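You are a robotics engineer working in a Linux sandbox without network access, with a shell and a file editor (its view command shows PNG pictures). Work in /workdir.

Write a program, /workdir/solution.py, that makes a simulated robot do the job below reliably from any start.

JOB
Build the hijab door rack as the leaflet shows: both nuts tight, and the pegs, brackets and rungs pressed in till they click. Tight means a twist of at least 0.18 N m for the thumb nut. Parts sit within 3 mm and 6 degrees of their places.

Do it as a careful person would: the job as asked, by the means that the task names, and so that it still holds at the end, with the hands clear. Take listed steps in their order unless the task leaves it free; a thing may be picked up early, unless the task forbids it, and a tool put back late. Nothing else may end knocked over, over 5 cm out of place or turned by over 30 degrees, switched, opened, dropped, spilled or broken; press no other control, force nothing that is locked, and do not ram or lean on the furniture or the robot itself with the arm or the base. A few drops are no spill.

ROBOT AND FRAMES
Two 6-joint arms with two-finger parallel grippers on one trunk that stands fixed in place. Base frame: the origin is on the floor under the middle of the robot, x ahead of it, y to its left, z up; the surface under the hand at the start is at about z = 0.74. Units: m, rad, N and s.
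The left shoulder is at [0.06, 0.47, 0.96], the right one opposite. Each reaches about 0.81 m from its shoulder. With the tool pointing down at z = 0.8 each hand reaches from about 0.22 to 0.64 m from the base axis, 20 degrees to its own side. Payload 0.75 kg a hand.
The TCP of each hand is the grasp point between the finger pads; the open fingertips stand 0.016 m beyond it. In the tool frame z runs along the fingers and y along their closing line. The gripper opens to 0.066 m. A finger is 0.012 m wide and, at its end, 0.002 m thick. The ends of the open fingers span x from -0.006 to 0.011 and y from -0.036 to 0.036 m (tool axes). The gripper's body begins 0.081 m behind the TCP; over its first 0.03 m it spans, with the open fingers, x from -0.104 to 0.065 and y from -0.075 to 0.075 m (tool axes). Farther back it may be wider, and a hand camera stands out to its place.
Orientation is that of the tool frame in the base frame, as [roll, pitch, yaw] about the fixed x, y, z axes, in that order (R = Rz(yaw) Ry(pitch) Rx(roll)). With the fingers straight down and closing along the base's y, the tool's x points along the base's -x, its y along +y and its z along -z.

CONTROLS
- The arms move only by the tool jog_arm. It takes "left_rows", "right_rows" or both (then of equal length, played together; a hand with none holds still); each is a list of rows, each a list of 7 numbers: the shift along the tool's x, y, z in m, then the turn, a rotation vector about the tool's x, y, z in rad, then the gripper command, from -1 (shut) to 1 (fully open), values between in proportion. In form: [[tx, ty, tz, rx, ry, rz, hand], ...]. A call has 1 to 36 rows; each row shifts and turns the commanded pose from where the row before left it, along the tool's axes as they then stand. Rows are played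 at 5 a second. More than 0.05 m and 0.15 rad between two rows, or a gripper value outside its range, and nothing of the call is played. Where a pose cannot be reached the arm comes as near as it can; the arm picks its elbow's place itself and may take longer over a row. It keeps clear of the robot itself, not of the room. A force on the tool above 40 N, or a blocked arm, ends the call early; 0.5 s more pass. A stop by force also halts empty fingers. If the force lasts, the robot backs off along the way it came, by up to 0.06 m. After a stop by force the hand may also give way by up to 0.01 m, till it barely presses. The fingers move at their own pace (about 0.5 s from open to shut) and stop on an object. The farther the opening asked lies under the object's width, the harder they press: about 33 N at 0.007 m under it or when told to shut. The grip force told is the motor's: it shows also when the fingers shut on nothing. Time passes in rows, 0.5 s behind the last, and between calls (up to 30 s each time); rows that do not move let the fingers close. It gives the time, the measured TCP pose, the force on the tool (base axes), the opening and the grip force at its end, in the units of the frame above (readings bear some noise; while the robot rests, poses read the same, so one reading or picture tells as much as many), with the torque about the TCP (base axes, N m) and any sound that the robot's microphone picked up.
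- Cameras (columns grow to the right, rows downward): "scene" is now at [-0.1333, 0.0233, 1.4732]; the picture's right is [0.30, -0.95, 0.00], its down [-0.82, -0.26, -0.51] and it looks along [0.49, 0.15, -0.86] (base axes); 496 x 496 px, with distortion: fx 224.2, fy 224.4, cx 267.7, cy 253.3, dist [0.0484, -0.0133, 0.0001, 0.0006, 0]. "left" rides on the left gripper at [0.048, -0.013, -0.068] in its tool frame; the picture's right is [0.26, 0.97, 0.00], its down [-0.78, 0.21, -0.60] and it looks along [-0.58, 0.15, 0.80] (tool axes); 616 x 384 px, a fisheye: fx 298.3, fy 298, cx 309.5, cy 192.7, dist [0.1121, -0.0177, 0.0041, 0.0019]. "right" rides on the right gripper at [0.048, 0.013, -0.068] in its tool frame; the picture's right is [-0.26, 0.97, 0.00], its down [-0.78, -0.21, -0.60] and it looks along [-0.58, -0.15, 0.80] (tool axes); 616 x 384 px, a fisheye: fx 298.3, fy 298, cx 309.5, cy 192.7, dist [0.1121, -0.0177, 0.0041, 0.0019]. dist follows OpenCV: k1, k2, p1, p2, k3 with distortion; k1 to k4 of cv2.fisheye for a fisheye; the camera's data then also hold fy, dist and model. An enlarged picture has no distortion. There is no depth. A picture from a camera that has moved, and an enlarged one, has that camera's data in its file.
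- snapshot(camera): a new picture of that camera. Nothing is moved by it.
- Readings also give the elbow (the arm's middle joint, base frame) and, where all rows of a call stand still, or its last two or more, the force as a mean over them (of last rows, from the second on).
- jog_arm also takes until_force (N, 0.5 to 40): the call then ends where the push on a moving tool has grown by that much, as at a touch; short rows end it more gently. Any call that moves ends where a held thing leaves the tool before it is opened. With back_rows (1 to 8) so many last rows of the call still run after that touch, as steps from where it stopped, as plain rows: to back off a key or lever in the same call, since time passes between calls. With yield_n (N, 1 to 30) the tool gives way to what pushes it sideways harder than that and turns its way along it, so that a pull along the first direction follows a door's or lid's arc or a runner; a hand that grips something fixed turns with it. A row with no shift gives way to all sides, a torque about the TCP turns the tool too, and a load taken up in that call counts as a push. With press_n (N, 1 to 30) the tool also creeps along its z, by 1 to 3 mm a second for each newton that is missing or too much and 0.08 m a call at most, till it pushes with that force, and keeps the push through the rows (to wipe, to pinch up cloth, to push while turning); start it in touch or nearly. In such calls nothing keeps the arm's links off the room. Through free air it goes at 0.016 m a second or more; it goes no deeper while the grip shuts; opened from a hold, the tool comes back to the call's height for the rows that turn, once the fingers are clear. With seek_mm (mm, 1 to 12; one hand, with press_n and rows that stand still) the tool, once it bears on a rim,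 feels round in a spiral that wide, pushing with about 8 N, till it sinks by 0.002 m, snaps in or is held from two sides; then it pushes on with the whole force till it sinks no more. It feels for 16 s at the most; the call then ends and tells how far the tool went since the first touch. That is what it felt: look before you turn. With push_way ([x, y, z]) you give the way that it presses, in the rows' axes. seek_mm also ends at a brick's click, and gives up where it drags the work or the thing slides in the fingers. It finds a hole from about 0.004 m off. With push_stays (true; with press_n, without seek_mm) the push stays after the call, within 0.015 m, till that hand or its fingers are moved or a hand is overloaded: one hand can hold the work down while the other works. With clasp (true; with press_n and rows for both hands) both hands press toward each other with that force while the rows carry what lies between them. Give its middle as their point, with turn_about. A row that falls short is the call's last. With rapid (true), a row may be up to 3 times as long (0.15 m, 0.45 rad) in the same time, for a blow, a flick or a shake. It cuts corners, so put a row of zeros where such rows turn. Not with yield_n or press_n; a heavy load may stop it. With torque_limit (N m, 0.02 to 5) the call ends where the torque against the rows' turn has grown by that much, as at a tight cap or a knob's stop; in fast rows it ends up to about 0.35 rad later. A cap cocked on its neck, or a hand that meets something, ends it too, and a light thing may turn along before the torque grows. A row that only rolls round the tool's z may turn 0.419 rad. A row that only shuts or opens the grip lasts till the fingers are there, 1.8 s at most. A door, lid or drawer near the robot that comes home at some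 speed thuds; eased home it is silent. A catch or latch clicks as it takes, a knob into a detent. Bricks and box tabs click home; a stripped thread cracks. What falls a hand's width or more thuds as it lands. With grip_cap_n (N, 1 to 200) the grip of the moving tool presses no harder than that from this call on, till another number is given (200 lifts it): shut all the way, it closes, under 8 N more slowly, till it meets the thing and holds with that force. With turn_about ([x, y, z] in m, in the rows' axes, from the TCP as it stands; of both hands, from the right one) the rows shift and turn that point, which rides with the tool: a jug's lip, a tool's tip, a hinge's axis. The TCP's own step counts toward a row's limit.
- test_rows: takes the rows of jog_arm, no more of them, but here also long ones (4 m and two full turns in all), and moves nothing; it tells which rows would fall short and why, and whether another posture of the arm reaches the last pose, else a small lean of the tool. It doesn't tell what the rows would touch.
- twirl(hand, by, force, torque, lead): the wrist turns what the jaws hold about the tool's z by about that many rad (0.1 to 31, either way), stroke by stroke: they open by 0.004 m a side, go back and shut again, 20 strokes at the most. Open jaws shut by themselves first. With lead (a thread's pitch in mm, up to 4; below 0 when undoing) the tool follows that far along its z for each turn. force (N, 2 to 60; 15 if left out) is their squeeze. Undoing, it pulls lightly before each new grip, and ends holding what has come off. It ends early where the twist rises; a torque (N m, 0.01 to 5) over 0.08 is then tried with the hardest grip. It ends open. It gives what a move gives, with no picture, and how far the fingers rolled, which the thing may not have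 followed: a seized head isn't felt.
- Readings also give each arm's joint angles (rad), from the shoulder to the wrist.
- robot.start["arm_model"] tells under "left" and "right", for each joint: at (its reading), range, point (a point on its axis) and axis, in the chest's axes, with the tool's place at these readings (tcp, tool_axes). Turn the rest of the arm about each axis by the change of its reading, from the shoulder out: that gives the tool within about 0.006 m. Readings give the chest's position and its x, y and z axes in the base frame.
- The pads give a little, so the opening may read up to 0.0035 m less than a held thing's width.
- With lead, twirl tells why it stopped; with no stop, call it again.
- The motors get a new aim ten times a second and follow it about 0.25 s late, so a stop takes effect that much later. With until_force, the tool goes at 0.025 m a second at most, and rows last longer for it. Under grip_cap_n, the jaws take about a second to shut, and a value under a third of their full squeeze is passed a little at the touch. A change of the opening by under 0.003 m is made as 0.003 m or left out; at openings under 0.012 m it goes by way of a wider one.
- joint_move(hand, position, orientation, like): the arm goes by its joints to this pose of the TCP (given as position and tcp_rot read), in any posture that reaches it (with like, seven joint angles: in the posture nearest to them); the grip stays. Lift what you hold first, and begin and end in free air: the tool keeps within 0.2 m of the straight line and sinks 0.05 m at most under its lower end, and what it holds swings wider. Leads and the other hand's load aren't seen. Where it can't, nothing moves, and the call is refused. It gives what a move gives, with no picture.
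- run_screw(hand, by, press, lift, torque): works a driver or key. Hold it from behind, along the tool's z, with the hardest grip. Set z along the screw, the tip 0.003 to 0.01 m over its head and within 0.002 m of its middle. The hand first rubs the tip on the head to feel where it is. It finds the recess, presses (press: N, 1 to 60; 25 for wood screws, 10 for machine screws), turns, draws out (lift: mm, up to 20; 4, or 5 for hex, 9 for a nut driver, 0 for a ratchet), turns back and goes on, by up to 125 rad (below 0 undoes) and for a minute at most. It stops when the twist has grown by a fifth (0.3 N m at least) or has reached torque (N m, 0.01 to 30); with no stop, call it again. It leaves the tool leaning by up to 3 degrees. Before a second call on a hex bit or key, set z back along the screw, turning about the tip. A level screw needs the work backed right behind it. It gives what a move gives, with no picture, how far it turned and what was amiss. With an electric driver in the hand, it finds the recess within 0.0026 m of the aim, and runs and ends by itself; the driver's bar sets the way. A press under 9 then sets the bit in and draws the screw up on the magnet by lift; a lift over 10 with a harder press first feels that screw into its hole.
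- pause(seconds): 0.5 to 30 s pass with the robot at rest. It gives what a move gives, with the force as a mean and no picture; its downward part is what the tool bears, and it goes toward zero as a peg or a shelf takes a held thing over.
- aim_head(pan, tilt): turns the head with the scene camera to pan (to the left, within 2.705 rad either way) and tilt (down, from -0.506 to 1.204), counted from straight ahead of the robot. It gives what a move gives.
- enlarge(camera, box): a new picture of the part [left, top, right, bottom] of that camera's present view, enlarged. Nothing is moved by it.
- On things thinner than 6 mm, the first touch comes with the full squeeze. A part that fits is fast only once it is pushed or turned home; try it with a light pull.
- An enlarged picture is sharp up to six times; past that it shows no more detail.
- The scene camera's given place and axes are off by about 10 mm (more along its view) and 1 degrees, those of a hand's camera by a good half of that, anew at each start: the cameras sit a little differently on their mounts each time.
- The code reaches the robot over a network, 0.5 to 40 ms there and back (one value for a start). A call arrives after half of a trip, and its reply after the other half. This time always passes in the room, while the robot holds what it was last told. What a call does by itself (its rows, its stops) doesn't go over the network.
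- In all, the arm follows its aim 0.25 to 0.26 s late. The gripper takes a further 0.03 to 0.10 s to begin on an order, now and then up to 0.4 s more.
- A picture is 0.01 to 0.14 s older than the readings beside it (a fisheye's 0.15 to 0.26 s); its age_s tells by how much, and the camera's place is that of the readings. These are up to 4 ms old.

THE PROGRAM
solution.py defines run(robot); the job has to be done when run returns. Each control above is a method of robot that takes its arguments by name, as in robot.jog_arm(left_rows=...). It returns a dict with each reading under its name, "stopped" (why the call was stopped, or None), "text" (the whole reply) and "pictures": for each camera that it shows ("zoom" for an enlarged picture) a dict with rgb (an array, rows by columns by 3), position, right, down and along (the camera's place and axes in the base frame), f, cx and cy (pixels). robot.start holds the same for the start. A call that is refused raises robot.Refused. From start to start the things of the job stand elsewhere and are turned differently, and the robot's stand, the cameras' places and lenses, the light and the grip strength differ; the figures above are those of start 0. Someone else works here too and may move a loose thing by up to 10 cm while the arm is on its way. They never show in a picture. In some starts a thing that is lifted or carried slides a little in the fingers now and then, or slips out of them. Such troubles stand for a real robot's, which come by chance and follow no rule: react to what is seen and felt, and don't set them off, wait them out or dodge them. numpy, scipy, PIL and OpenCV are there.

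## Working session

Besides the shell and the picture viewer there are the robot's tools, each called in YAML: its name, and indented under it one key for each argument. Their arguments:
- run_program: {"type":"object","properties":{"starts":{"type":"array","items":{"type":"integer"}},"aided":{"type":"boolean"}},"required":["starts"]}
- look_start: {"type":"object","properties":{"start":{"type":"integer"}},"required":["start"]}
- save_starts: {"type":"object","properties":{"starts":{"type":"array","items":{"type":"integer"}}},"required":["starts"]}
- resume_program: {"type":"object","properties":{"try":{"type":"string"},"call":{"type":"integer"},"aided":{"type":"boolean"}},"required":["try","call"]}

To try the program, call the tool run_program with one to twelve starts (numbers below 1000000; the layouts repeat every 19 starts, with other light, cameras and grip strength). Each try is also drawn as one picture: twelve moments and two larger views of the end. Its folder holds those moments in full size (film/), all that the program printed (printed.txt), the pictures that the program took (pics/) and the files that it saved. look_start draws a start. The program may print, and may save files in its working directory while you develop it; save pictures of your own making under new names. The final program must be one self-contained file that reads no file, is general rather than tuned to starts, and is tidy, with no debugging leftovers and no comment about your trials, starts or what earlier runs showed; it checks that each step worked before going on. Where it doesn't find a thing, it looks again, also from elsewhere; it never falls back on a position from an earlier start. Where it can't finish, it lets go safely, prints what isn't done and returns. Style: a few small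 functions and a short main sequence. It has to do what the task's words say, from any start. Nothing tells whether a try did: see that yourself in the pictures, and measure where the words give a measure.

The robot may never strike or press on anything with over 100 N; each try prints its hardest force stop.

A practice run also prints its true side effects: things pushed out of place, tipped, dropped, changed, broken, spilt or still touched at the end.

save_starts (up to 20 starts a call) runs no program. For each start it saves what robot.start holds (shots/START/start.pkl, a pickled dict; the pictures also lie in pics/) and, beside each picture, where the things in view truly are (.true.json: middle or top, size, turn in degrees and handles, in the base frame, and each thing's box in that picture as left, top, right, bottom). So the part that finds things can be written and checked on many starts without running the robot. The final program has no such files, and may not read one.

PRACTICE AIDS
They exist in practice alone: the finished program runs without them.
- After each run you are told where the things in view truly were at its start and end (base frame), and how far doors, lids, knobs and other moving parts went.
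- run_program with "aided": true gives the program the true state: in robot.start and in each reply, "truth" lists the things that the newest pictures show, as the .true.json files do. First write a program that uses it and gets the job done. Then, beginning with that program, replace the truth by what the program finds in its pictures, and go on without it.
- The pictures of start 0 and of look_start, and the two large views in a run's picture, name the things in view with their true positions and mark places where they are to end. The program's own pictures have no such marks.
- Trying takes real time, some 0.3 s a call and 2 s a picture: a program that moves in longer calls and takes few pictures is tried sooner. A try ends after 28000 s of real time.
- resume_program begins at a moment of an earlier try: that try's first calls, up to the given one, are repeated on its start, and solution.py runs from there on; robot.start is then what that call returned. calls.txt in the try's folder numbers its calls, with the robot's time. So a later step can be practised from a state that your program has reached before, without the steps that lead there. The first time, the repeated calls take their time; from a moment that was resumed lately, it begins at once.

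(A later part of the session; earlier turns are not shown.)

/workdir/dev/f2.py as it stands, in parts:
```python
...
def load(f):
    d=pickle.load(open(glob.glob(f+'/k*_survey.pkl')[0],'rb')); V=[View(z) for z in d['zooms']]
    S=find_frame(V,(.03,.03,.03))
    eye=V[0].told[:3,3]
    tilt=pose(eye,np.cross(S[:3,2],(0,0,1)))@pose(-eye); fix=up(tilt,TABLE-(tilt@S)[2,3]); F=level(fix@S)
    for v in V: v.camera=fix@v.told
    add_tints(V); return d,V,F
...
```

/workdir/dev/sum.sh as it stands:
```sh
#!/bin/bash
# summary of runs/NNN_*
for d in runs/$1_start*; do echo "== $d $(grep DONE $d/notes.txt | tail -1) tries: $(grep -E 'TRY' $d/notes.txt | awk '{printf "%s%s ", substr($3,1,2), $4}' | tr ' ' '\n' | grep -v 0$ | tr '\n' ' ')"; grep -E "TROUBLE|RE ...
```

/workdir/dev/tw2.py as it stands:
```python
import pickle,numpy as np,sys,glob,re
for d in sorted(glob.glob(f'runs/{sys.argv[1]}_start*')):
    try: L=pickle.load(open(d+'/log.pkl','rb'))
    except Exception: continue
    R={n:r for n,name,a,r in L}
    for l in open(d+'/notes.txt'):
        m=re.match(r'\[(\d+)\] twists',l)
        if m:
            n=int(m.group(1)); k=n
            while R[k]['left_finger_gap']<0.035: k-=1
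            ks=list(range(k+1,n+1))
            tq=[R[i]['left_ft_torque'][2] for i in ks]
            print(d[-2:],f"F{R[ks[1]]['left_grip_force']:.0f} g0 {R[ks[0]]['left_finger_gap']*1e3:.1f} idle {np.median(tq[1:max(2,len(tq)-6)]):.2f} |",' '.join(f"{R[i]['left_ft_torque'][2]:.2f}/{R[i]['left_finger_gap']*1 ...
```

run_program:
  starts: [100,101,102,103,104,105,106,107,108,109,110,111]

```text
start 100: the program ran to its end; ended at 1693 s after 1352 calls; force stops 0; side effects: none; picture: runs/050_start100/film.png
truly, at the start (base frame, m): rack frame middle [0.484, 0.203, 0.755], turned -87.0 degrees; hanging plate middle [0.461, 0.575, 0.755], turned -84.0 degrees; hanging plate middle [0.559, 0.584, 0.755], turned -84.0 degrees; rung bracket middle [0.324, -0.189, 0.761], turned -128.0 degrees; rung bracket middle [0.399, -0.193, 0.761], turned -118.0 degrees; rung bracket middle [0.375, -0.138, 0.761], turned -55.0 degrees; rung bracket middle [0.557, -0.181, 0.761], turned -111.0 degrees; rung bracket middle [0.661, -0.162, 0.761], turned -99.0 degrees; rung bracket middle [0.616, -0.172, 0.761], turned -103.0 degrees; rung middle [0.465, 0.003, 0.759], turned 0.0 degrees; rung middle [0.465, -0.045, 0.759], turned 0.0 degrees; rung middle [0.465, -0.093, 0.759], turned 0.0 degrees; scarf peg middle [0.344, 0.463, 0.773], turned 88.0 degrees; scarf peg middle [0.398, 0.461, 0.773], turned 88.0 degrees; scarf peg middle [0.452, 0.46, 0.773], turned 88.0 degrees; scarf peg middle [0.506, 0.458, 0.773], turned 88.0 degrees
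truly, at the end (base frame, m): rack frame middle [0.393, 0.221, 0.755], turned -90.0 degrees; hanging plate middle [0.521, 0.071, 0.756], turned -91.0 degrees; hanging plate middle [0.519, 0.372, 0.756], turned -90.0 degrees; rung bracket middle [0.364, 0.071, 0.775], turned -90.0 degrees; rung bracket middle [0.429, 0.071, 0.775], turned -89.0 degrees; rung bracket middle [0.299, 0.07, 0.775], turned -90.0 degrees; rung bracket middle [0.297, 0.37, 0.775], turned 91.0 degrees; rung bracket middle [0.427, 0.371, 0.775], turned -89.0 degrees; rung bracket middle [0.362, 0.371, 0.775], turned 91.0 degrees; rung middle [0.428, 0.221, 0.786], turned -90.0 degrees; rung middle [0.363, 0.221, 0.786], turned -90.0 degrees; rung middle [0.298, 0.22, 0.786], turned 90.0 degrees; scarf peg middle [0.497, 0.322, 0.773], turned 60.0 degrees; scarf peg middle [0.498, 0.272, 0.773], turned 61.0 degrees; scarf peg middle [0.498, 0.222, 0.774], turned 61.0 degrees; scarf peg middle [0.499, 0.172, 0.773], turned 62.0 degrees

start 101: the program ran to its end; ended at 1624 s after 1275 calls; force stops 0; side effects: none; picture: runs/050_start101/film.png
truly, at the start (base frame, m): rack frame middle [0.464, 0.217, 0.755], turned -96.0 degrees; hanging plate middle [0.489, 0.575, 0.755], turned -94.0 degrees; hanging plate middle [0.587, 0.568, 0.755], turned -94.0 degrees; rung bracket middle [0.33, -0.185, 0.761], turned -101.0 degrees; rung bracket middle [0.377, -0.187, 0.761], turned -83.0 degrees; rung bracket middle [0.422, -0.176, 0.761], turned -104.0 degrees; rung bracket middle [0.499, -0.15, 0.761], turned -73.0 degrees; rung bracket middle [0.663, -0.085, 0.761], turned -87.0 degrees; rung bracket middle [0.621, -0.193, 0.761], turned -55.0 degrees;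 rung middle [0.438, -0.006, 0.759], turned 3.0 degrees; rung middle [0.44, -0.054, 0.759], turned 3.0 degrees; rung middle [0.442, -0.102, 0.759], turned 3.0 degrees; scarf peg middle [0.368, 0.442, 0.773], turned 93.0 degrees; scarf peg middle [0.422, 0.445, 0.773], turned 93.0 degrees; scarf peg middle [0.476, 0.448, 0.773], turned 93.0 degrees; scarf peg middle [0.53, 0.451, 0.773], turned 93.0 degrees
truly, at the end (base frame, m): rack frame middle [0.393, 0.217, 0.755], turned -89.0 degrees; hanging plate middle [0.522, 0.068, 0.756], turned -91.0 degrees; hanging plate middle [0.518, 0.368, 0.756], turned -89.0 degrees; rung bracket middle [0.43, 0.067, 0.775], turned -90.0 degrees; rung bracket middle [0.365, 0.066, 0.775], turned -89.0 degrees; rung bracket middle [0.3, 0.066, 0.775], turned -89.0 degrees; rung bracket middle [0.296, 0.366, 0.775], turned 90.0 degrees; rung bracket middle [0.426, 0.367, 0.775], turned -89.0 degrees; rung bracket middle [0.361, 0.366, 0.775], turned 90.0 degrees; rung middle [0.428, 0.217, 0.786], turned -89.0 degrees; rung middle [0.363, 0.216, 0.786], turned -89.0 degrees; rung middle [0.298, 0.216, 0.786], turned 91.0 degrees; scarf peg middle [0.497, 0.318, 0.773], turned 85.0 degrees; scarf peg middle [0.498, 0.268, 0.773], turned 60.0 degrees; scarf peg middle [0.498, 0.218, 0.773], turned 60.0 degrees; scarf peg middle [0.499, 0.168, 0.773], turned 61.0 degrees

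start 102: the program ran to its end; ended at 1802 s after 1384 calls; force stops 0; side effects: none; picture: runs/050_start102/film.png
truly, at the start (base frame, m): rack frame middle [0.462, 0.219, 0.755], turned -85.0 degrees; hanging plate middle [0.494, 0.565, 0.755], turned -91.0 degrees; hanging plate middle [0.592, 0.563, 0.755], turned -91.0 degrees; rung bracket middle [0.291, -0.162, 0.761], turned -98.0 degrees; rung bracket middle [0.375, -0.174, 0.761], turned -92.0 degrees; rung bracket middle [0.443, -0.181, 0.761], turned -70.0 degrees; rung bracket middle [0.508, -0.167, 0.761], turned -95.0 degrees; rung bracket middle [0.673, -0.136, 0.761], turned -125.0 degrees; rung bracket middle [0.621, -0.166, 0.761], turned -94.0 degrees; rung middle [0.44, -0.006, 0.759], turned -1.0 degrees; rung middle [0.439, -0.054, 0.759], turned -1.0 degrees; rung middle [0.438, -0.102, 0.759], turned -1.0 degrees; scarf peg middle [0.308, 0.454, 0.773], turned 85.0 degrees; scarf peg middle [0.362, 0.45, 0.773], turned 85.0 degrees; scarf peg middle [0.416, 0.445, 0.773], turned 85.0 degrees; scarf peg middle [0.469, 0.441, 0.773], turned 85.0 degrees
truly, at the end (base frame, m): rack frame middle [0.384, 0.209, 0.755], turned -89.0 degrees; hanging plate middle [0.514, 0.061, 0.756], turned -89.0 degrees; hanging plate middle [0.508, 0.361, 0.756], turned -89.0 degrees; rung bracket middle [0.421, 0.059, 0.775], turned 91.0 degrees; rung bracket middle [0.356, 0.058, 0.775], turned -89.0 degrees; rung bracket middle [0.291, 0.057, 0.775], turned -89.0 degrees; rung bracket middle [0.286, 0.357, 0.775], turned 91.0 degrees; rung bracket middle [0.416, 0.359, 0.775], turned -90.0 degrees; rung bracket middle [0.351, 0.358, 0.775], turned 91.0 degrees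; rung middle [0.419, 0.209, 0.786], turned -89.0 degrees; rung middle [0.354, 0.208, 0.786], turned -89.0 degrees; rung middle [0.289, 0.207, 0.786], turned 91.0 degrees; scarf peg middle [0.487, 0.311, 0.773], turned 61.0 degrees; scarf peg middle [0.488, 0.261, 0.773], turned 88.0 degrees; scarf peg middle [0.489, 0.211, 0.773], turned 43.0 degrees; scarf peg middle [0.49, 0.161, 0.774], turned 62.0 degrees

start 103: the program ran to its end; ended at 1694 s after 1356 calls; force stops 0; side effects: none; picture: runs/050_start103/film.png
truly, at the start (base frame, m): rack frame middle [0.508, 0.222, 0.755], turned -92.0 degrees; hanging plate middle [0.59, 0.542, 0.755], turned -92.0 degrees; hanging plate middle [0.688, 0.539, 0.755], turned -92.0 degrees; rung bracket middle [0.359, -0.179, 0.761], turned -80.0 degrees; rung bracket middle [0.293, -0.147, 0.761], turned -87.0 degrees; rung bracket middle [0.454, -0.165, 0.761], turned -64.0 degrees; rung bracket middle [0.399, -0.137, 0.761], turned -73.0 degrees; rung bracket middle [0.519, -0.17, 0.761], turned -72.0 degrees; rung bracket middle [0.634, -0.155, 0.761], turned -115.0 degrees; rung middle [0.447, 0.014, 0.759], turned -4.0 degrees; rung middle [0.444, -0.034, 0.759], turned -4.0 degrees; rung middle [0.441, -0.082, 0.759], turned -4.0 degrees; scarf peg middle [0.38, 0.456, 0.773], turned 87.0 degrees; scarf peg middle [0.434, 0.454, 0.773], turned 87.0 degrees; scarf peg middle [0.488, 0.451, 0.773], turned 87.0 degrees; scarf peg middle [0.542, 0.449, 0.773], turned 87.0 degrees
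truly, at the end (base frame, m): rack frame middle [0.383, 0.238, 0.755], turned -90.0 degrees; hanging plate middle [0.511, 0.387, 0.756], turned -90.0 degrees; hanging plate middle [0.511, 0.087, 0.756], turned -90.0 degrees; rung bracket middle [0.353, 0.088, 0.775], turned -90.0 degrees; rung bracket middle [0.418, 0.388, 0.775], turned -90.0 degrees; rung bracket middle [0.418, 0.088, 0.775], turned -90.0 degrees; rung bracket middle [0.288, 0.088, 0.775], turned -90.0 degrees; rung bracket middle [0.288, 0.388, 0.775], turned 90.0 degrees; rung bracket middle [0.353, 0.388, 0.775], turned -90.0 degrees; rung middle [0.418, 0.238, 0.786], turned -90.0 degrees; rung middle [0.353, 0.238, 0.786], turned -90.0 degrees; rung middle [0.288, 0.238, 0.786], turned 90.0 degrees; scarf peg middle [0.488, 0.338, 0.774], turned 60.0 degrees; scarf peg middle [0.488, 0.288, 0.774], turned 60.0 degrees; scarf peg middle [0.488, 0.238, 0.774], turned 60.0 degrees; scarf peg middle [0.488, 0.188, 0.773], turned 60.0 degrees

start 104: the program ran to its end; ended at 1604 s after 1263 calls; force stops 0; side effects: none; picture: runs/050_start104/film.png
truly, at the start (base frame, m): rack frame middle [0.453, 0.222, 0.755], turned -80.0 degrees; hanging plate middle [0.46, 0.564, 0.755], turned -92.0 degrees; hanging plate middle [0.558, 0.561, 0.755], turned -92.0 degrees; rung bracket middle [0.307, -0.176, 0.761], turned -66.0 degrees; rung bracket middle [0.442, -0.192, 0.761], turned -54.0 degrees; rung bracket middle [0.453, -0.146, 0.761], turned -95.0 degrees; rung bracket middle [0.386, -0.148, 0.761], turned -58.0 degrees; rung bracket middle [0.49, -0.19, 0.761], turned -98.0 degrees; rung bracket middle [0.513, -0.153, 0.761], turned -105.0 degrees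; rung middle [0.475, -0.002, 0.759], turned 0.0 degrees; rung middle [0.475, -0.05, 0.759], turned 0.0 degrees; rung middle [0.475, -0.098, 0.759], turned 0.0 degrees; scarf peg middle [0.368, 0.458, 0.773], turned 87.0 degrees; scarf peg middle [0.422, 0.455, 0.773], turned 87.0 degrees; scarf peg middle [0.475, 0.453, 0.773], turned 87.0 degrees; scarf peg middle [0.529, 0.45, 0.773], turned 87.0 degrees
truly, at the end (base frame, m): rack frame middle [0.384, 0.211, 0.755], turned -89.0 degrees; hanging plate middle [0.513, 0.061, 0.756], turned -90.0 degrees; hanging plate middle [0.51, 0.361, 0.756], turned -90.0 degrees; rung bracket middle [0.356, 0.06, 0.775], turned -89.0 degrees; rung bracket middle [0.291, 0.06, 0.775], turned -91.0 degrees; rung bracket middle [0.288, 0.36, 0.775], turned 90.0 degrees; rung bracket middle [0.421, 0.061, 0.775], turned -89.0 degrees; rung bracket middle [0.353, 0.36, 0.775], turned 90.0 degrees; rung bracket middle [0.418, 0.361, 0.775], turned -89.0 degrees; rung middle [0.419, 0.211, 0.786], turned -89.0 degrees; rung middle [0.354, 0.21, 0.786], turned -89.0 degrees; rung middle [0.289, 0.21, 0.786], turned 91.0 degrees; scarf peg middle [0.488, 0.312, 0.774], turned 62.0 degrees; scarf peg middle [0.489, 0.262, 0.774], turned 62.0 degrees; scarf peg middle [0.489, 0.212, 0.773], turned 62.0 degrees; scarf peg middle [0.49, 0.162, 0.774], turned 62.0 degrees

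start 105: the program ran to its end; ended at 1762 s after 1423 calls; force stops 0; side effects: none; picture: runs/050_start105/film.png
truly, at the start (base frame, m): rack frame middle [0.49, 0.227, 0.755], turned -92.0 degrees; hanging plate middle [0.524, 0.551, 0.755], turned -97.0 degrees; hanging plate middle [0.622, 0.54, 0.755], turned -97.0 degrees; rung bracket middle [0.358, -0.183, 0.761], turned -90.0 degrees; rung bracket middle [0.43, -0.183, 0.761], turned -96.0 degrees; rung bracket middle [0.445, -0.143, 0.761], turned -86.0 degrees; rung bracket middle [0.52, -0.191, 0.761], turned -93.0 degrees; rung bracket middle [0.665, -0.127, 0.761], turned -76.0 degrees; rung bracket middle [0.64, -0.172, 0.761], turned -89.0 degrees; rung middle [0.447, -0.008, 0.759], turned 0.0 degrees; rung middle [0.447, -0.056, 0.759], turned 0.0 degrees; rung middle [0.447, -0.104, 0.759], turned 0.0 degrees; scarf peg middle [0.293, 0.461, 0.773], turned 83.0 degrees; scarf peg middle [0.347, 0.455, 0.773], turned 83.0 degrees; scarf peg middle [0.4, 0.448, 0.773], turned 83.0 degrees; scarf peg middle [0.454, 0.442, 0.773], turned 83.0 degrees
truly, at the end (base frame, m): rack frame middle [0.387, 0.204, 0.755], turned -90.0 degrees; hanging plate middle [0.513, 0.354, 0.756], turned -89.0 degrees; hanging plate middle [0.515, 0.053, 0.756], turned -91.0 degrees; rung bracket middle [0.358, 0.053, 0.775], turned -89.0 degrees; rung bracket middle [0.423, 0.054, 0.775], turned -90.0 degrees; rung bracket middle [0.293, 0.053, 0.775], turned -90.0 degrees; rung bracket middle [0.291, 0.353, 0.775], turned 90.0 degrees; rung bracket middle [0.421, 0.354, 0.775], turned -89.0 degrees; rung bracket middle [0.356, 0.353, 0.775], turned 90.0 degrees; rung middle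 [0.422, 0.204, 0.786], turned -90.0 degrees; rung middle [0.357, 0.203, 0.786], turned -90.0 degrees; rung middle [0.292, 0.203, 0.786], turned 90.0 degrees; scarf peg middle [0.491, 0.304, 0.774], turned 60.0 degrees; scarf peg middle [0.492, 0.254, 0.774], turned 61.0 degrees; scarf peg middle [0.492, 0.204, 0.773], turned 61.0 degrees; scarf peg middle [0.492, 0.154, 0.774], turned 60.0 degrees

start 106: the program ran to its end; ended at 1709 s after 1390 calls; force stops 0; side effects: none; picture: runs/050_start106/film.png
truly, at the start (base frame, m): rack frame middle [0.513, 0.209, 0.755], turned -90.0 degrees; hanging plate middle [0.507, 0.588, 0.755], turned -107.0 degrees; hanging plate middle [0.601, 0.559, 0.755], turned -107.0 degrees; rung bracket middle [0.376, -0.193, 0.761], turned -98.0 degrees; rung bracket middle [0.379, -0.152, 0.761], turned -74.0 degrees; rung bracket middle [0.454, -0.15, 0.761], turned -50.0 degrees; rung bracket middle [0.516, -0.194, 0.761], turned -78.0 degrees; rung bracket middle [0.47, -0.193, 0.761], turned -98.0 degrees; rung bracket middle [0.552, -0.133, 0.761], turned -118.0 degrees; rung middle [0.472, 0.008, 0.759], turned -1.0 degrees; rung middle [0.471, -0.04, 0.759], turned -1.0 degrees; rung middle [0.47, -0.088, 0.759], turned -1.0 degrees; scarf peg middle [0.289, 0.454, 0.773], turned 89.0 degrees; scarf peg middle [0.343, 0.453, 0.773], turned 89.0 degrees; scarf peg middle [0.397, 0.452, 0.773], turned 89.0 degrees; scarf peg middle [0.451, 0.45, 0.773], turned 89.0 degrees
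truly, at the end (base frame, m): rack frame middle [0.383, 0.219, 0.755], turned -89.0 degrees; hanging plate middle [0.513, 0.071, 0.756], turned -89.0 degrees; hanging plate middle [0.508, 0.37, 0.756], turned -89.0 degrees; rung bracket middle [0.356, 0.068, 0.775], turned -89.0 degrees; rung bracket middle [0.291, 0.067, 0.775], turned -89.0 degrees; rung bracket middle [0.42, 0.069, 0.775], turned -88.0 degrees; rung bracket middle [0.351, 0.368, 0.775], turned 90.0 degrees; rung bracket middle [0.286, 0.367, 0.775], turned 91.0 degrees; rung bracket middle [0.416, 0.369, 0.775], turned -89.0 degrees; rung middle [0.418, 0.219, 0.786], turned -89.0 degrees; rung middle [0.353, 0.218, 0.786], turned -89.0 degrees; rung middle [0.288, 0.217, 0.786], turned 91.0 degrees; scarf peg middle [0.487, 0.32, 0.774], turned 61.0 degrees; scarf peg middle [0.488, 0.27, 0.774], turned 61.0 degrees; scarf peg middle [0.488, 0.22, 0.774], turned 60.0 degrees; scarf peg middle [0.489, 0.17, 0.773], turned 61.0 degrees

start 107: the program ran to its end; ended at 1616 s after 1297 calls; force stops 0; side effects: none; picture: runs/050_start107/film.png
truly, at the start (base frame, m): rack frame middle [0.487, 0.218, 0.755], turned -99.0 degrees; hanging plate middle [0.495, 0.564, 0.755], turned -92.0 degrees; hanging plate middle [0.593, 0.561, 0.755], turned -92.0 degrees; rung bracket middle [0.297, -0.078, 0.761], turned -114.0 degrees; rung bracket middle [0.502, -0.207, 0.761], turned -75.0 degrees; rung bracket middle [0.562, -0.182, 0.761], turned -57.0 degrees; rung bracket middle [0.497, -0.152, 0.761], turned -112.0 degrees; rung bracket middle [0.542, -0.143, 0.761], turned -91.0 degrees; rung bracket middle [0.671, -0.16, 0.761], turned -63.0 degrees; rung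 middle [0.5, 0.004, 0.759], turned 1.0 degrees; rung middle [0.5, -0.044, 0.759], turned 1.0 degrees; rung middle [0.501, -0.092, 0.759], turned 1.0 degrees; scarf peg middle [0.317, 0.463, 0.773], turned 88.0 degrees; scarf peg middle [0.371, 0.462, 0.773], turned 88.0 degrees; scarf peg middle [0.425, 0.46, 0.773], turned 88.0 degrees; scarf peg middle [0.479, 0.458, 0.773], turned 88.0 degrees
truly, at the end (base frame, m): rack frame middle [0.391, 0.221, 0.755], turned -88.0 degrees; hanging plate middle [0.525, 0.076, 0.756], turned -88.0 degrees; hanging plate middle [0.512, 0.375, 0.756], turned -88.0 degrees; rung bracket middle [0.42, 0.372, 0.775], turned -87.0 degrees; rung bracket middle [0.303, 0.067, 0.775], turned -88.0 degrees; rung bracket middle [0.29, 0.367, 0.775], turned 93.0 degrees; rung bracket middle [0.432, 0.073, 0.775], turned -87.0 degrees; rung bracket middle [0.368, 0.07, 0.775], turned -88.0 degrees; rung bracket middle [0.355, 0.37, 0.775], turned -87.0 degrees; rung middle [0.426, 0.223, 0.786], turned -87.0 degrees; rung middle [0.361, 0.22, 0.786], turned -88.0 degrees; rung middle [0.296, 0.217, 0.786], turned 92.0 degrees; scarf peg middle [0.492, 0.325, 0.774], turned 62.0 degrees; scarf peg middle [0.494, 0.275, 0.774], turned 63.0 degrees; scarf peg middle [0.496, 0.226, 0.773], turned 63.0 degrees; scarf peg middle [0.498, 0.176, 0.774], turned 61.0 degrees

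start 108: the program ran to its end; ended at 1917 s after 1575 calls; force stops 0; side effects: none; picture: runs/050_start108/film.png
truly, at the start (base frame, m): rack frame middle [0.469, 0.211, 0.755], turned -95.0 degrees; hanging plate middle [0.462, 0.542, 0.755], turned -85.0 degrees; hanging plate middle [0.559, 0.551, 0.755], turned -85.0 degrees; rung bracket middle [0.314, -0.178, 0.761], turned -89.0 degrees; rung bracket middle [0.344, -0.14, 0.761], turned -94.0 degrees; rung bracket middle [0.407, -0.137, 0.761], turned -54.0 degrees; rung bracket middle [0.434, -0.188, 0.761], turned -106.0 degrees; rung bracket middle [0.671, -0.124, 0.761], turned -58.0 degrees; rung bracket middle [0.677, -0.163, 0.761], turned -92.0 degrees; rung middle [0.465, 0.003, 0.759], turned 0.0 degrees; rung middle [0.465, -0.045, 0.759], turned 0.0 degrees; rung middle [0.465, -0.093, 0.759], turned 0.0 degrees; scarf peg middle [0.368, 0.442, 0.773], turned 90.0 degrees; scarf peg middle [0.422, 0.442, 0.773], turned 90.0 degrees; scarf peg middle [0.476, 0.442, 0.773], turned 90.0 degrees; scarf peg middle [0.53, 0.443, 0.773], turned 90.0 degrees
truly, at the end (base frame, m): rack frame middle [0.377, 0.22, 0.755], turned -89.0 degrees; hanging plate middle [0.508, 0.073, 0.756], turned -89.0 degrees; hanging plate middle [0.501, 0.372, 0.756], turned -89.0 degrees; rung bracket middle [0.416, 0.071, 0.775], turned -89.0 degrees; rung bracket middle [0.351, 0.069, 0.775], turned -90.0 degrees; rung bracket middle [0.286, 0.068, 0.775], turned -90.0 degrees; rung bracket middle [0.279, 0.368, 0.775], turned -88.0 degrees; rung bracket middle [0.344, 0.369, 0.775], turned -89.0 degrees; rung bracket middle [0.409, 0.371, 0.775], turned -89.0 degrees; rung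 middle [0.412, 0.221, 0.786], turned -89.0 degrees; rung middle [0.347, 0.219, 0.786], turned -89.0 degrees; rung middle [0.282, 0.218, 0.786], turned 91.0 degrees; scarf peg middle [0.48, 0.323, 0.774], turned 61.0 degrees; scarf peg middle [0.481, 0.272, 0.774], turned 62.0 degrees; scarf peg middle [0.482, 0.222, 0.773], turned 61.0 degrees; scarf peg middle [0.484, 0.173, 0.773], turned 61.0 degrees

start 109: the program ran to its end; ended at 1633 s after 1313 calls; force stops 0; side effects: none; picture: runs/050_start109/film.png
truly, at the start (base frame, m): rack frame middle [0.414, 0.199, 0.755], turned -89.0 degrees; hanging plate middle [0.479, 0.568, 0.755], turned -90.0 degrees; hanging plate middle [0.577, 0.567, 0.755], turned -90.0 degrees; rung bracket middle [0.302, -0.131, 0.761], turned -126.0 degrees; rung bracket middle [0.408, -0.191, 0.761], turned -98.0 degrees; rung bracket middle [0.517, -0.184, 0.761], turned -106.0 degrees; rung bracket middle [0.404, -0.145, 0.761], turned -120.0 degrees; rung bracket middle [0.564, -0.193, 0.761], turned -98.0 degrees; rung bracket middle [0.603, -0.136, 0.761], turned -110.0 degrees; rung middle [0.465, 0.003, 0.759], turned 0.0 degrees; rung middle [0.465, -0.045, 0.759], turned 0.0 degrees; rung middle [0.465, -0.093, 0.759], turned 0.0 degrees; scarf peg middle [0.408, 0.435, 0.773], turned 87.0 degrees; scarf peg middle [0.462, 0.432, 0.773], turned 87.0 degrees; scarf peg middle [0.516, 0.429, 0.773], turned 87.0 degrees; scarf peg middle [0.57, 0.426, 0.773], turned 87.0 degrees
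truly, at the end (base frame, m): rack frame middle [0.383, 0.211, 0.755], turned -89.0 degrees; hanging plate middle [0.511, 0.064, 0.756], turned -85.0 degrees; hanging plate middle [0.508, 0.362, 0.756], turned -89.0 degrees; rung bracket middle [0.419, 0.062, 0.775], turned -89.0 degrees; rung bracket middle [0.289, 0.06, 0.775], turned -89.0 degrees; rung bracket middle [0.286, 0.36, 0.775], turned -90.0 degrees; rung bracket middle [0.354, 0.061, 0.775], turned -89.0 degrees; rung bracket middle [0.351, 0.361, 0.775], turned 91.0 degrees; rung bracket middle [0.416, 0.362, 0.775], turned -89.0 degrees; rung middle [0.417, 0.212, 0.786], turned -89.0 degrees; rung middle [0.353, 0.211, 0.786], turned -89.0 degrees; rung middle [0.288, 0.21, 0.786], turned 91.0 degrees; scarf peg middle [0.487, 0.262, 0.773], turned 61.0 degrees; scarf peg middle [0.488, 0.212, 0.774], turned 61.0 degrees; scarf peg middle [0.488, 0.162, 0.774], turned 61.0 degrees; scarf peg middle [0.489, 0.112, 0.774], turned 60.0 degrees

start 110: the program ran to its end; ended at 1690 s after 1381 calls; force stops 0; side effects: none; picture: runs/050_start110/film.png
truly, at the start (base frame, m): rack frame middle [0.411, 0.178, 0.755], turned -89.0 degrees; hanging plate middle [0.427, 0.507, 0.755], turned -66.0 degrees; hanging plate middle [0.516, 0.547, 0.755], turned -66.0 degrees; rung bracket middle [0.319, -0.231, 0.761], turned -84.0 degrees; rung bracket middle [0.315, -0.192, 0.761], turned -100.0 degrees; rung bracket middle [0.391, -0.203, 0.761], turned -88.0 degrees; rung bracket middle [0.44, -0.199, 0.761], turned -109.0 degrees; rung bracket middle [0.513, -0.222, 0.761], turned -79.0 degrees; rung bracket middle [0.687, -0.184, 0.761], turned -121.0 degrees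; rung middle [0.455, -0.032, 0.759], turned 4.0 degrees; rung middle [0.459, -0.08, 0.759], turned 4.0 degrees; rung middle [0.462, -0.128, 0.759], turned 4.0 degrees; scarf peg middle [0.342, 0.389, 0.773], turned 89.0 degrees; scarf peg middle [0.396, 0.387, 0.773], turned 89.0 degrees; scarf peg middle [0.45, 0.386, 0.773], turned 89.0 degrees; scarf peg middle [0.504, 0.385, 0.773], turned 89.0 degrees
truly, at the end (base frame, m): rack frame middle [0.361, 0.175, 0.755], turned -90.0 degrees; hanging plate middle [0.488, 0.024, 0.756], turned -91.0 degrees; hanging plate middle [0.489, 0.324, 0.756], turned -90.0 degrees; rung bracket middle [0.266, 0.025, 0.775], turned -90.0 degrees; rung bracket middle [0.396, 0.025, 0.775], turned -90.0 degrees; rung bracket middle [0.331, 0.025, 0.775], turned -91.0 degrees; rung bracket middle [0.267, 0.325, 0.775], turned -90.0 degrees; rung bracket middle [0.332, 0.325, 0.775], turned 90.0 degrees; rung bracket middle [0.397, 0.325, 0.775], turned -90.0 degrees; rung middle [0.396, 0.175, 0.786], turned -90.0 degrees; rung middle [0.266, 0.175, 0.786], turned 90.0 degrees; rung middle [0.331, 0.175, 0.786], turned 90.0 degrees; scarf peg middle [0.466, 0.274, 0.774], turned 91.0 degrees; scarf peg middle [0.467, 0.225, 0.774], turned 61.0 degrees; scarf peg middle [0.467, 0.175, 0.774], turned 61.0 degrees; scarf peg middle [0.466, 0.125, 0.773], turned 60.0 degrees

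start 111: the program ran to its end; ended at 1664 s after 1330 calls; force stops 0; side effects: none; picture: runs/050_start111/film.png
truly, at the start (base frame, m): rack frame middle [0.519, 0.223, 0.755], turned -92.0 degrees; hanging plate middle [0.477, 0.545, 0.755], turned -80.0 degrees; hanging plate middle [0.573, 0.562, 0.755], turned -80.0 degrees; rung bracket middle [0.338, -0.19, 0.761], turned -127.0 degrees; rung bracket middle [0.427, -0.183, 0.761], turned -92.0 degrees; rung bracket middle [0.442, -0.144, 0.761], turned -80.0 degrees; rung bracket middle [0.502, -0.167, 0.761], turned -104.0 degrees; rung bracket middle [0.664, -0.073, 0.761], turned -94.0 degrees; rung bracket middle [0.559, -0.192, 0.761], turned -94.0 degrees; rung middle [0.464, -0.001, 0.759], turned -2.0 degrees; rung middle [0.462, -0.049, 0.759], turned -2.0 degrees; rung middle [0.461, -0.097, 0.759], turned -2.0 degrees; scarf peg middle [0.355, 0.449, 0.773], turned 90.0 degrees; scarf peg middle [0.409, 0.449, 0.773], turned 90.0 degrees; scarf peg middle [0.463, 0.449, 0.773], turned 90.0 degrees; scarf peg middle [0.517, 0.449, 0.773], turned 90.0 degrees
truly, at the end (base frame, m): rack frame middle [0.386, 0.228, 0.755], turned -87.0 degrees; hanging plate middle [0.52, 0.084, 0.756], turned -88.0 degrees; hanging plate middle [0.506, 0.384, 0.756], turned -87.0 degrees; rung bracket middle [0.298, 0.074, 0.775], turned -87.0 degrees; rung bracket middle [0.363, 0.077, 0.775], turned -87.0 degrees; rung bracket middle [0.428, 0.08, 0.775], turned -87.0 degrees; rung bracket middle [0.284, 0.374, 0.775], turned -86.0 degrees; rung bracket middle [0.414, 0.38, 0.775], turned -87.0 degrees; rung bracket middle [0.349, 0.377, 0.775], turned 92.0 degrees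; rung middle [0.421, 0.23, 0.786], turned -87.0 degrees; rung middle [0.356, 0.227, 0.786], turned -87.0 degrees; rung middle [0.291, 0.224, 0.786], turned 93.0 degrees; scarf peg middle [0.486, 0.333, 0.774], turned 63.0 degrees; scarf peg middle [0.489, 0.283, 0.774], turned 64.0 degrees; scarf peg middle [0.491, 0.233, 0.773], turned 63.0 degrees; scarf peg middle [0.493, 0.183, 0.773], turned 63.0 degrees
```

```bash
cd /workdir && bash dev/sum.sh 050 170 8; python3 dev/tw2.py 050 2>&1 | tail -30; for d in runs/050_start*; do echo -n "$(cat $d/printed.txt | wc -l) "; done; echo; grep -E "lies plate|held plate|TRY plate" runs/050_start109/notes.txt
```

```text
== runs/050_start100 [1351] DONE 17 rung 1687.00 tries: 
== runs/050_start101 [1274] DONE 17 rung 1617.50 tries: 
== runs/050_start102 [1383] DONE 17 rung 1796.50 tries: 
   [968] TROUBLE stopped in row 1 (right hand): the held thing left the tool; the commanded pose is now the measured one install/insert/feel_in/land/steer/line/follow/go_on
== runs/050_start103 [1355] DONE 17 rung 1687.80 tries: 
== runs/050_start104 [1262] DONE 17 rung 1597.80 tries: 
== runs/050_start105 [1422] DONE 17 rung 1755.30 tries: 
== runs/050_start106 [1389] DONE 17 rung 1703.70 tries: 
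== runs/050_start107 [1296] DONE 17 rung 1610.10 tries: 
== runs/050_start108 [1574] DONE 17 rung 1911.00 tries: pe1 pe2 br1 br2 br3 br4 br5 br6 br7 br8 br9 
   [1227] TROUBLE the bracket does not go in install/insert
== runs/050_start109 [1312] DONE 17 rung 1627.20 tries: pl1 
== runs/050_start110 [1380] DONE 17 rung 1683.10 tries: br1 
== runs/050_start111 [1329] DONE 17 rung 1657.20 tries: 
   [686] TROUBLE the peg has shifted install/fetch/take
00 F34 g0 25.0 idle 0.04 | 0.07/25.0 0.13/25.0 0.28/25.0 0.29/25.0 0.36/25.0 0.49/25.0
00 F33 g0 25.0 idle 0.10 | 0.22/25.0 0.23/25.0 0.24/25.0 0.29/25.0 0.40/25.0 0.41/25.0
01 F33 g0 25.1 idle 0.08 | 0.19/25.1 0.23/24.9 0.25/24.9 0.30/24.9 0.41/25.1 0.47/25.1
01 F33 g0 25.1 idle 0.11 | 0.12/25.1 0.09/24.9 0.21/24.9 0.31/24.9 0.31/24.9 0.40/25.1
02 F33 g0 25.2 idle 0.13 | 0.18/25.2 0.19/25.0 0.30/25.0 0.35/25.0 0.42/25.0 0.49/25.0
02 F33 g0 25.7 idle 0.11 | 0.15/25.0 0.30/25.0 0.27/25.0 0.35/25.0 0.41/25.0 0.46/25.0
03 F33 g0 26.4 idle 0.12 | 0.26/26.4 0.24/26.4 0.32/26.4 0.35/26.4 0.42/26.4 0.40/26.4
03 F33 g0 25.8 idle 0.08 | 0.12/25.5 0.11/25.5 0.11/25.5 0.15/25.5 0.33/25.5 0.40/25.5
04 F33 g0 26.9 idle 0.12 | 0.04/25.4 0.17/25.0 0.23/25.0 0.25/25.0 0.31/25.0 0.36/25.0
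04 F32 g0 26.9 idle 0.08 | -0.06/25.7 0.02/25.4 0.20/25.0 0.29/25.0 0.34/25.0 0.40/25.0
05 F33 g0 26.9 idle 0.13 | -0.02/26.0 0.03/25.4 0.15/25.0 0.25/24.9 0.32/24.9 0.39/25.0
05 F33 g0 25.1 idle 0.10 | 0.23/24.9 0.23/24.9 0.28/24.9 0.30/24.9 0.39/25.0 0.45/25.1
06 F28 g0 26.5 idle 0.05 | 0.06/26.5 0.09/26.5 0.12/26.5 0.12/26.5 0.41/26.5 0.35/26.5
06 F27 g0 25.5 idle 0.07 | 0.20/25.2 0.19/25.0 0.25/25.0 0.25/25.0 0.37/25.0 0.41/25.2
07 F28 g0 25.5 idle 0.13 | 0.15/25.2 0.26/25.2 0.29/25.2 0.33/25.2 0.37/25.2 0.45/25.2
07 F28 g0 25.5 idle 0.12 | 0.22/25.2 0.25/25.2 0.27/25.2 0.30/25.2 0.38/25.2 0.48/25.2
08 F33 g0 27.0 idle 0.13 | 0.11/25.2 0.25/24.8 0.28/24.8 0.35/24.8 0.41/25.2 0.44/25.2
08 F33 g0 27.0 idle 0.14 | 0.12/26.3 0.00/25.6 0.16/25.2 0.30/24.8 0.37/24.8 0.42/24.8
09 F33 g0 26.8 idle 0.18 | -0.03/25.7 0.10/25.1 0.23/24.9 0.30/24.9 0.34/25.1 0.48/25.1
09 F34 g0 26.6 idle 0.21 | 0.12/26.4 0.04/26.0 -0.03/25.3 0.17/24.9 0.36/25.1 0.46/25.1
10 F33 g0 25.2 idle 0.06 | 0.06/25.2 0.10/25.2 0.13/25.2 0.18/25.2 0.40/25.2 0.42/25.2
10 F33 g0 26.6 idle 0.11 | 0.12/26.6 0.18/26.6 -0.03/25.9 0.26/24.8 0.37/24.8 0.37/24.8
11 F33 g0 25.1 idle 0.06 | 0.22/25.1 0.20/25.1 0.30/25.1 0.23/25.1 0.36/25.1 0.37/25.1
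11 F33 g0 26.6 idle 0.21 | -0.07/25.8 0.02/25.5 0.12/25.1 0.30/25.1 0.39/25.1 0.45/25.1
0 0 0 0 0 0 0 0 0 0 0 0 
[94] held plate 0.81 [-0.14 -0.11 -0.32  1.17 -0.14 -0.03]
[109] TRY plate 0 16.23
[113] held plate 0.81 [ 0.13 -0.06 -0.18  0.65  0.66 -0.13]
[138] TRY plate 1 3.83
[140] held plate 0.83 [ 0.1  -0.05 -0.2   0.08  0.18  0.09]
[145] lies plate 0.91 [-0.24 -0.01  0.94 -0.39  0.12 -0.03]
[159] held plate 0.85 [-0.25 -0.09 -0.4   2.21 -0.21 -0.39]
[176] TRY plate 0 3.63
[178] held plate 0.88 [ 0.13 -0.07 -0.27  0.45  0.21 -0.03]
[183] lies plate 0.90 [-0.04 -0.41  0.88 -0.08  0.18 -0.83]
```

```bash
cd /workdir && awk -F'[][]' '$2>=1000 && $2<=1300' runs/050_start108/notes.txt | grep -E "FETCH|STAGE|held|TRY|in\?|land|TROUBLE|gripped|DONE|feel" | cut -c1-150 | head -120
```

```text
[1002] FETCH bracket left 0.42 [0.3  0.11 0.74] [0.29 0.36 0.75] 5.00
[1012]   land 0.79 [ 0.67 -2.01 -1.79]
[1018]   land 2.04 [-0.76  0.77 -3.04]
[1020] gripped 14.80 16.00 [-1.2  -0.42 -0.01  0.07  0.49 -0.11]
[1024] held bracket 0.78 [ 0.32  0.05 -0.14  0.18  0.29 -0.13]
[1030]   land 1.25 [ 1.58 -0.6  -2.25]
[1036]   land 1.61 [-0.17  0.04 -2.61]
[1038]   feel 6.61 [-0.09  0.16  6.53]
[1040]   feel 6.03 [-0.51 -0.44  6.03]
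[1042]   feel 5.85 [-0.77 -1.25  5.76]
[1043] TRY bracket 0 5.96
[1045] held bracket 0.76 [ 0.02 -0.04 -0.03  0.08 -0.02  0.  ]
[1045]   in? [-0.   -0.4   7.78]
[1049] held bracket 0.78 [-0.01  0.03  0.01 -0.06  0.01  0.02]
[1055]   land 1.94 [ 0.17  0.87 -2.94]
[1057]   feel 7.45 [ 0.63 -1.    7.39]
[1059]   feel 7.39 [ 0.44 -1.    7.39]
[1061]   feel 7.41 [ 0.28 -1.35  7.41]
[1062] TRY bracket 1 7.31
[1066] held bracket 0.78 [-0.03  0.01  0.06  0.03 -0.02  0.02]
[1072]   land 1.93 [ 1.2  -0.79 -2.93]
[1078]   land 2.40 [ 0.42  0.02 -3.4 ]
[1080]   feel 6.42 [-0.14 -0.94  5.92]
[1082]   feel 5.81 [ 0.2  -1.15  5.71]
[1084]   feel 5.42 [-0.37 -1.46  5.43]
[1085] TRY bracket 2 5.53
[1087] held bracket 0.75 [ 0.03 -0.04 -0.09  0.03 -0.03  0.08]
[1087]   in? [ 0.03 -0.6   7.35]
[1091] held bracket 0.78 [-0.01  0.04  0.03 -0.06  0.02 -0.05]
[1097]   land 2.27 [-0.86 -0.35 -3.27]
[1103]   land 2.06 [ 0.15 -0.39 -3.06]
[1105]   feel 6.77 [-0.46  0.42  6.68]
[1107]   feel 6.79 [-0.07 -0.42  6.79]
[1109]   feel 6.90 [-0.24 -1.03  7.02]
[1110] TRY bracket 3 7.02
[1114] held bracket 0.79 [-0.   -0.01  0.01  0.04 -0.   -0.02]
[1120]   land 2.07 [-1.28  0.37 -3.07]
[1126]   land 2.51 [ 0.11 -0.22 -3.51]
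[1128]   feel 6.62 [-0.29 -0.51  6.52]
[1130]   feel 6.23 [ 0.86 -1.51  6.23]
[1132]   feel 6.03 [ 0.35 -1.5   6.03]
[1133] TRY bracket 4 6.25
[1135] held bracket 0.75 [ 0.01 -0.03 -0.1   0.05 -0.07  0.03]
[1135]   in? [ 0.08 -0.6   8.2 ]
[1139] held bracket 0.79 [-0.01  0.04  0.1  -0.04  0.05 -0.04]
[1145]   land 1.98 [ 0.51 -0.34 -2.98]
[1147]   feel 6.29 [-0.16  0.01  5.91]
[1149]   feel 5.62 [-0.11 -1.3   5.62]
[1151]   feel 5.32 [-0.27 -1.38  5.32]
[1152] TRY bracket 5 5.55
[1154] held bracket 0.76 [ 0.02 -0.03 -0.08  0.04 -0.04  0.02]
[1154]   in? [ 0.44 -0.18  7.27]
[1158] held bracket 0.78 [-0.02  0.03  0.03 -0.09  0.01 -0.01]
[1164]   land 2.11 [ 0.52 -0.23 -3.11]
[1166]   feel 6.41 [ 0.51 -0.74  6.41]
[1168]   feel 6.54 [ 0.12 -1.21  6.44]
[1170]   feel 6.46 [-0.28 -1.64  6.56]
[1171] TRY bracket 6 6.66
[1173] held bracket 0.76 [ 0.   -0.04  0.01  0.07 -0.02  0.03]
[1173]   in? [-0.39 -0.42  8.63]
[1177] held bracket 0.79 [-0.01  0.03  0.04 -0.04  0.02 -0.03]
[1183]   land 2.52 [ 0.23  0.09 -3.52]
[1185]   feel 6.82 [ 0.4  -0.39  6.53]
[1187]   feel 6.43 [ 0.07 -0.74  6.45]
[1189]   feel 6.47 [ 0.19 -1.88  6.57]
[1190] TRY bracket 7 6.67
[1192] held bracket 0.76 [ 0.02 -0.04 -0.09  0.01 -0.05  0.09]
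[1192]   in? [ 0.14 -0.52  8.27]
[1196] held bracket 0.79 [-0.01  0.04  0.04 -0.01  0.03 -0.12]
[1202]   land 2.69 [ 0.19  0.54 -3.69]
[1204]   feel 7.12 [-0.01  0.13  7.02]
[1206]   feel 6.75 [-0.01 -0.77  6.75]
[1208]   feel 6.75 [ 0.24 -0.87  6.75]
[1209] TRY bracket 8 6.85
[1213] held bracket 0.79 [-0.01  0.01  0.03 -0.    0.01  0.  ]
[1219]   land 1.88 [-0.09 -0.35 -2.88]
[1221]   feel 7.17 [-0.23 -0.4   7.07]
[1223]   feel 7.30 [-0.16 -0.83  7.3 ]
[1225]   feel 7.50 [-0.3  -1.05  7.51]
[1226] TRY bracket 9 7.84
[1227] TROUBLE the bracket does not go in install/insert
[1244] held bracket 0.79 [-0.06  0.   -0.01 -0.    0.01  0.04]
[1249]   land 1.80 [-0.58  0.08  0.2 ]
[1251]   feel 6.41 [-0.07  0.05  5.61]
[1252]   feel 5.61 [-0.06 -0.41  4.93]
[1254]   feel 3.65 [ 0.28 -0.15  3.33]
[1256] TRY bracket 0 1.64
[1258] held bracket 0.73 [ 0.   -0.02 -0.07  0.03 -0.07 -0.03]
[1258]   in? [ 0.49 -0.04  3.29]
[1267]   land 3.78 [-0.58 -0.    1.22]
[1275] DONE 11 bracket 1540.20
[1275] FETCH bracket right 4.47 [ 0.31 -0.18  0.74] [0.42 0.07 0.75] 30.00
[1283]   land 3.48 [3.11 1.79 1.52]
[1287]   land 3.60 [2.65 0.85 1.4 ]
[1292]   land 1.98 [-0.09  0.87  0.02]
[1294] gripped 25.20 26.00 [ 0.46 -0.43  0.02 -0.26  0.37 -0.15]
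[1298] held bracket 0.74 [-0.15 -0.03 -0.17 -0.11  0.37 -0.06]
```

```bash
cd /workdir && grep -E "land|DONE" runs/050_start108/notes.txt | awk '/DONE/{printf "| %s%s ", $3,$4; next} {gsub(/\]/,""); printf "%s ", $NF}' | fold -w 200; echo; python3 - <<'EOF'
import pickle
L=pickle.load(open('/workdir/runs/050_start108/log.pkl','rb'))
import collections
for n,name,args,rep in L:
    t=rep['text']
    known = ('time_s', 'left_', 'right_', 'chest', 'head pan', 'left joints', 'right joints', 'stops so far', 'stopped in')
    extra=[l for l in t.split('\n') if l.strip() and not l.startswith(known)]
    if name=='joint_move' or (extra and name=='jog_arm' and 600<n<1260): print(n,name,args.get('hand',''),[e[:110] for e in extra][:2])
EOF
```

```text
3.23 2.92 2.23 3.08 1.12 2.11 | 0plate 0.09 2.78 -0.18 | 1plate -0.14 0.02 2.24 0.82 0.2 0.63 -2.57 1.75 1.67 -0.94 | 2nut -1.05 2.93 -0.26 4.57 3.99 -0.83 | 3nut 1.17 0.38 0.92 0.5 0.16 | 4peg 0.47 0
.62 -0.72 | 5peg 1.31 -0.21 -0.73 2.22 -1.26 | 6peg -0.72 0.1 -1.34 | 7peg -1.71 0.09 -0.11 0.49 -0.8 -0.62 -0.56 | 8peg 0.96 1.5 -1.05 -1.31 -1.38 | 9bracket -1.08 1.9 0.15 -1.89 -2.43 -1.91 | 10brac
ket 1.14 0.94 4.14 3.95 -1.79 -3.04 -2.25 -2.61 -2.94 -2.93 -3.4 -3.27 -3.06 -3.07 -3.51 -2.98 -3.11 -3.52 -3.69 -2.88 0.2 1.22 | 11bracket 1.52 1.4 0.02 1.37 4.23 0.02 | 12bracket 0.56 1.2 3.09 | 13b
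racket 1.47 1.93 2.16 2.17 | 14bracket 0.51 1.69 2.01 2.05 | 15rung 3.19 1.23 1.69 | 16rung 0.15 1.66 1.97 | 17rung 
2 joint_move left []
4 joint_move right []
10 joint_move left []
13 joint_move left []
16 joint_move left []
19 joint_move left []
22 joint_move left []
25 joint_move left []
28 joint_move left []
62 joint_move right []
65 joint_move right []
68 joint_move right []
71 joint_move right []
74 joint_move right []
77 joint_move right []
80 joint_move right []
614 jog_arm  ['heard: snap']
672 jog_arm  ['heard: snap']
720 jog_arm  ['heard: snap']
816 jog_arm  ['heard: snap']
889 jog_arm  ['heard: snap']
966 jog_arm  ['heard: snap']
1230 joint_move left []
1231 joint_move left []
1235 joint_move right []
1236 joint_move right []
```

```bash
cd /workdir && python3 - <<'EOF'
import glob,re,pickle,numpy as np
np.set_printoptions(linewidth=200,precision=1,suppress=True)
for d in sorted(glob.glob('runs/050_*')+glob.glob('runs/048_*')):
    L={n:a for n,name,a,r in pickle.load(open(d+'/log.pkl','rb'))}
    step=0; rows={}
    for l in open(d+'/notes.txt'):
        m=re.match(r'\[(\d+)\]\s+land (\S+) \[(.*)\]',l)
        if m:
            n=int(m[1]); a=L[n]
            if 'left_rows' in a: rows.setdefault(step,[]).append(float(m[3].split()[2]))
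        if 'DONE' in l: step+=1
    print(d[5:], ' '.join(f'{np.median(rows[k]):5.1f}' if k in rows else '    .' for k in range(18)))
EOF
```

```text
048_start86   0.1   0.2   1.2   2.1  -1.0   0.2  -0.3   0.8   0.3   0.4   1.3   0.8     .     .     .  -0.5  -0.9  -0.6
048_start87   1.7   3.9   1.5   4.2   1.8   2.7   1.9   1.7   2.4   2.6   1.7   1.6   1.3     .     .   1.5   0.2   0.3
048_start88   2.2   4.4   1.7   1.2   1.9   2.2   2.4   2.7   2.9   2.6   2.4   1.3     .     .     .   2.4   3.6   3.8
048_start89   1.5   0.5  -0.2   2.0   1.8   0.7   0.7   0.7  -1.1  -0.5   0.4   0.7     .     .     .   2.3   2.3   2.8
048_start90   1.5   1.9   1.1   2.2   1.6   1.6   3.1   1.8   2.8   3.8   3.1   3.7   3.8     .     .   3.9   3.4   3.8
048_start93   2.4   0.4  -0.8   0.5   1.5   1.5   1.0   2.1   1.9   3.0   3.2   2.6   3.2     .     .   3.8   3.0   3.4
048_start94   1.5   1.7   0.5   2.7   1.5   1.3   1.4   1.5   0.0  -0.9   1.2   0.2   1.3     .     .   0.5   0.1   1.2
048_start95   0.6   0.7   0.7   1.2   1.9   2.5   3.4   3.5   3.0   2.6   2.6   2.2     .     .     .   3.3   2.4   2.2
048_start96   1.5   1.0   1.6   1.7   1.7  -0.3   2.3  -0.0   0.8   0.1  -0.7   0.3     .     .     .   0.1  -0.3  -0.7
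048_start97   1.8   2.2   2.0   1.3   0.9   1.1   1.7   1.8   1.8   1.8   1.2   1.7   2.2     .     .   1.4   0.6  -1.3
048_start98   1.2   2.4   1.5   1.9   1.6   1.6   1.3   1.2   1.1   1.3   0.0   0.1  -0.1     .     .  -0.2   0.3   0.8
048_start99   0.7  -0.5   1.3   2.6   2.7   2.3   1.9   1.4   1.6   1.3   1.6   1.4   2.9     .     .   2.0   1.5   1.4
050_start100   0.9   1.2   1.3   4.3   2.0  -0.1   1.4   1.1   1.3   0.6   0.1   0.5   1.7     .     .  -0.6  -0.7  -0.0
050_start101   1.5   1.8   2.3   2.7   3.6   2.4   2.8   2.3   2.1   2.3   2.8   3.3     .     .     .   2.8   1.3   0.9
050_start102   1.6   1.7   1.2   1.8   2.1   3.5   2.0   2.0   2.9   3.3   2.4   1.5   2.5     .     .   1.8   2.5   2.4
050_start103   1.9   1.2   0.8  -0.5   0.3   2.0   1.6  -0.0  -0.4  -0.6  -0.8  -2.0  -1.1     .     .  -0.9  -1.6  -2.0
050_start104   1.2   0.1   1.4   1.6   1.8   1.6   3.5   2.2   1.6   1.1   1.2   1.0     .     .     .   1.0  -0.7  -0.5
050_start105   0.9   2.6   1.0   3.1   0.7   1.0  -0.1   0.5   0.5   0.6   0.5  -0.3     .     .     .   0.4   1.2   0.7
050_start106   0.3   3.6   0.5  -0.5  -0.1   1.4   0.8   0.5   0.5  -0.1   0.7   0.8   0.5     .     .  -0.7  -1.5  -1.4
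050_start107   1.1   0.6   1.3   1.8   0.7   1.5   1.0  -0.6  -0.0   0.7  -0.2  -0.8     .     .     .   0.0  -0.8  -0.4
050_start108   2.6   0.1   0.6   2.9   0.5   0.5  -0.2  -0.7  -0.6  -1.3  -1.9  -3.0     .     .     .   1.8   1.7   2.0
050_start109   1.7   1.9   1.6   2.4   3.3   1.2   2.7   1.6   3.4   3.4   3.2   3.7   3.3     .     .   4.5   4.4   3.0
050_start110   1.5   2.2   1.1   3.8   1.0   1.4   2.2   1.8   2.1   1.3   1.4   1.6     .     .     .   1.1   0.5   0.4
050_start111   1.6   0.7   1.8   2.7   2.0   2.1   1.9   1.4   0.7   0.5  -0.2  -0.6  -0.0     .     .  -0.2   1.1  -0.4
```

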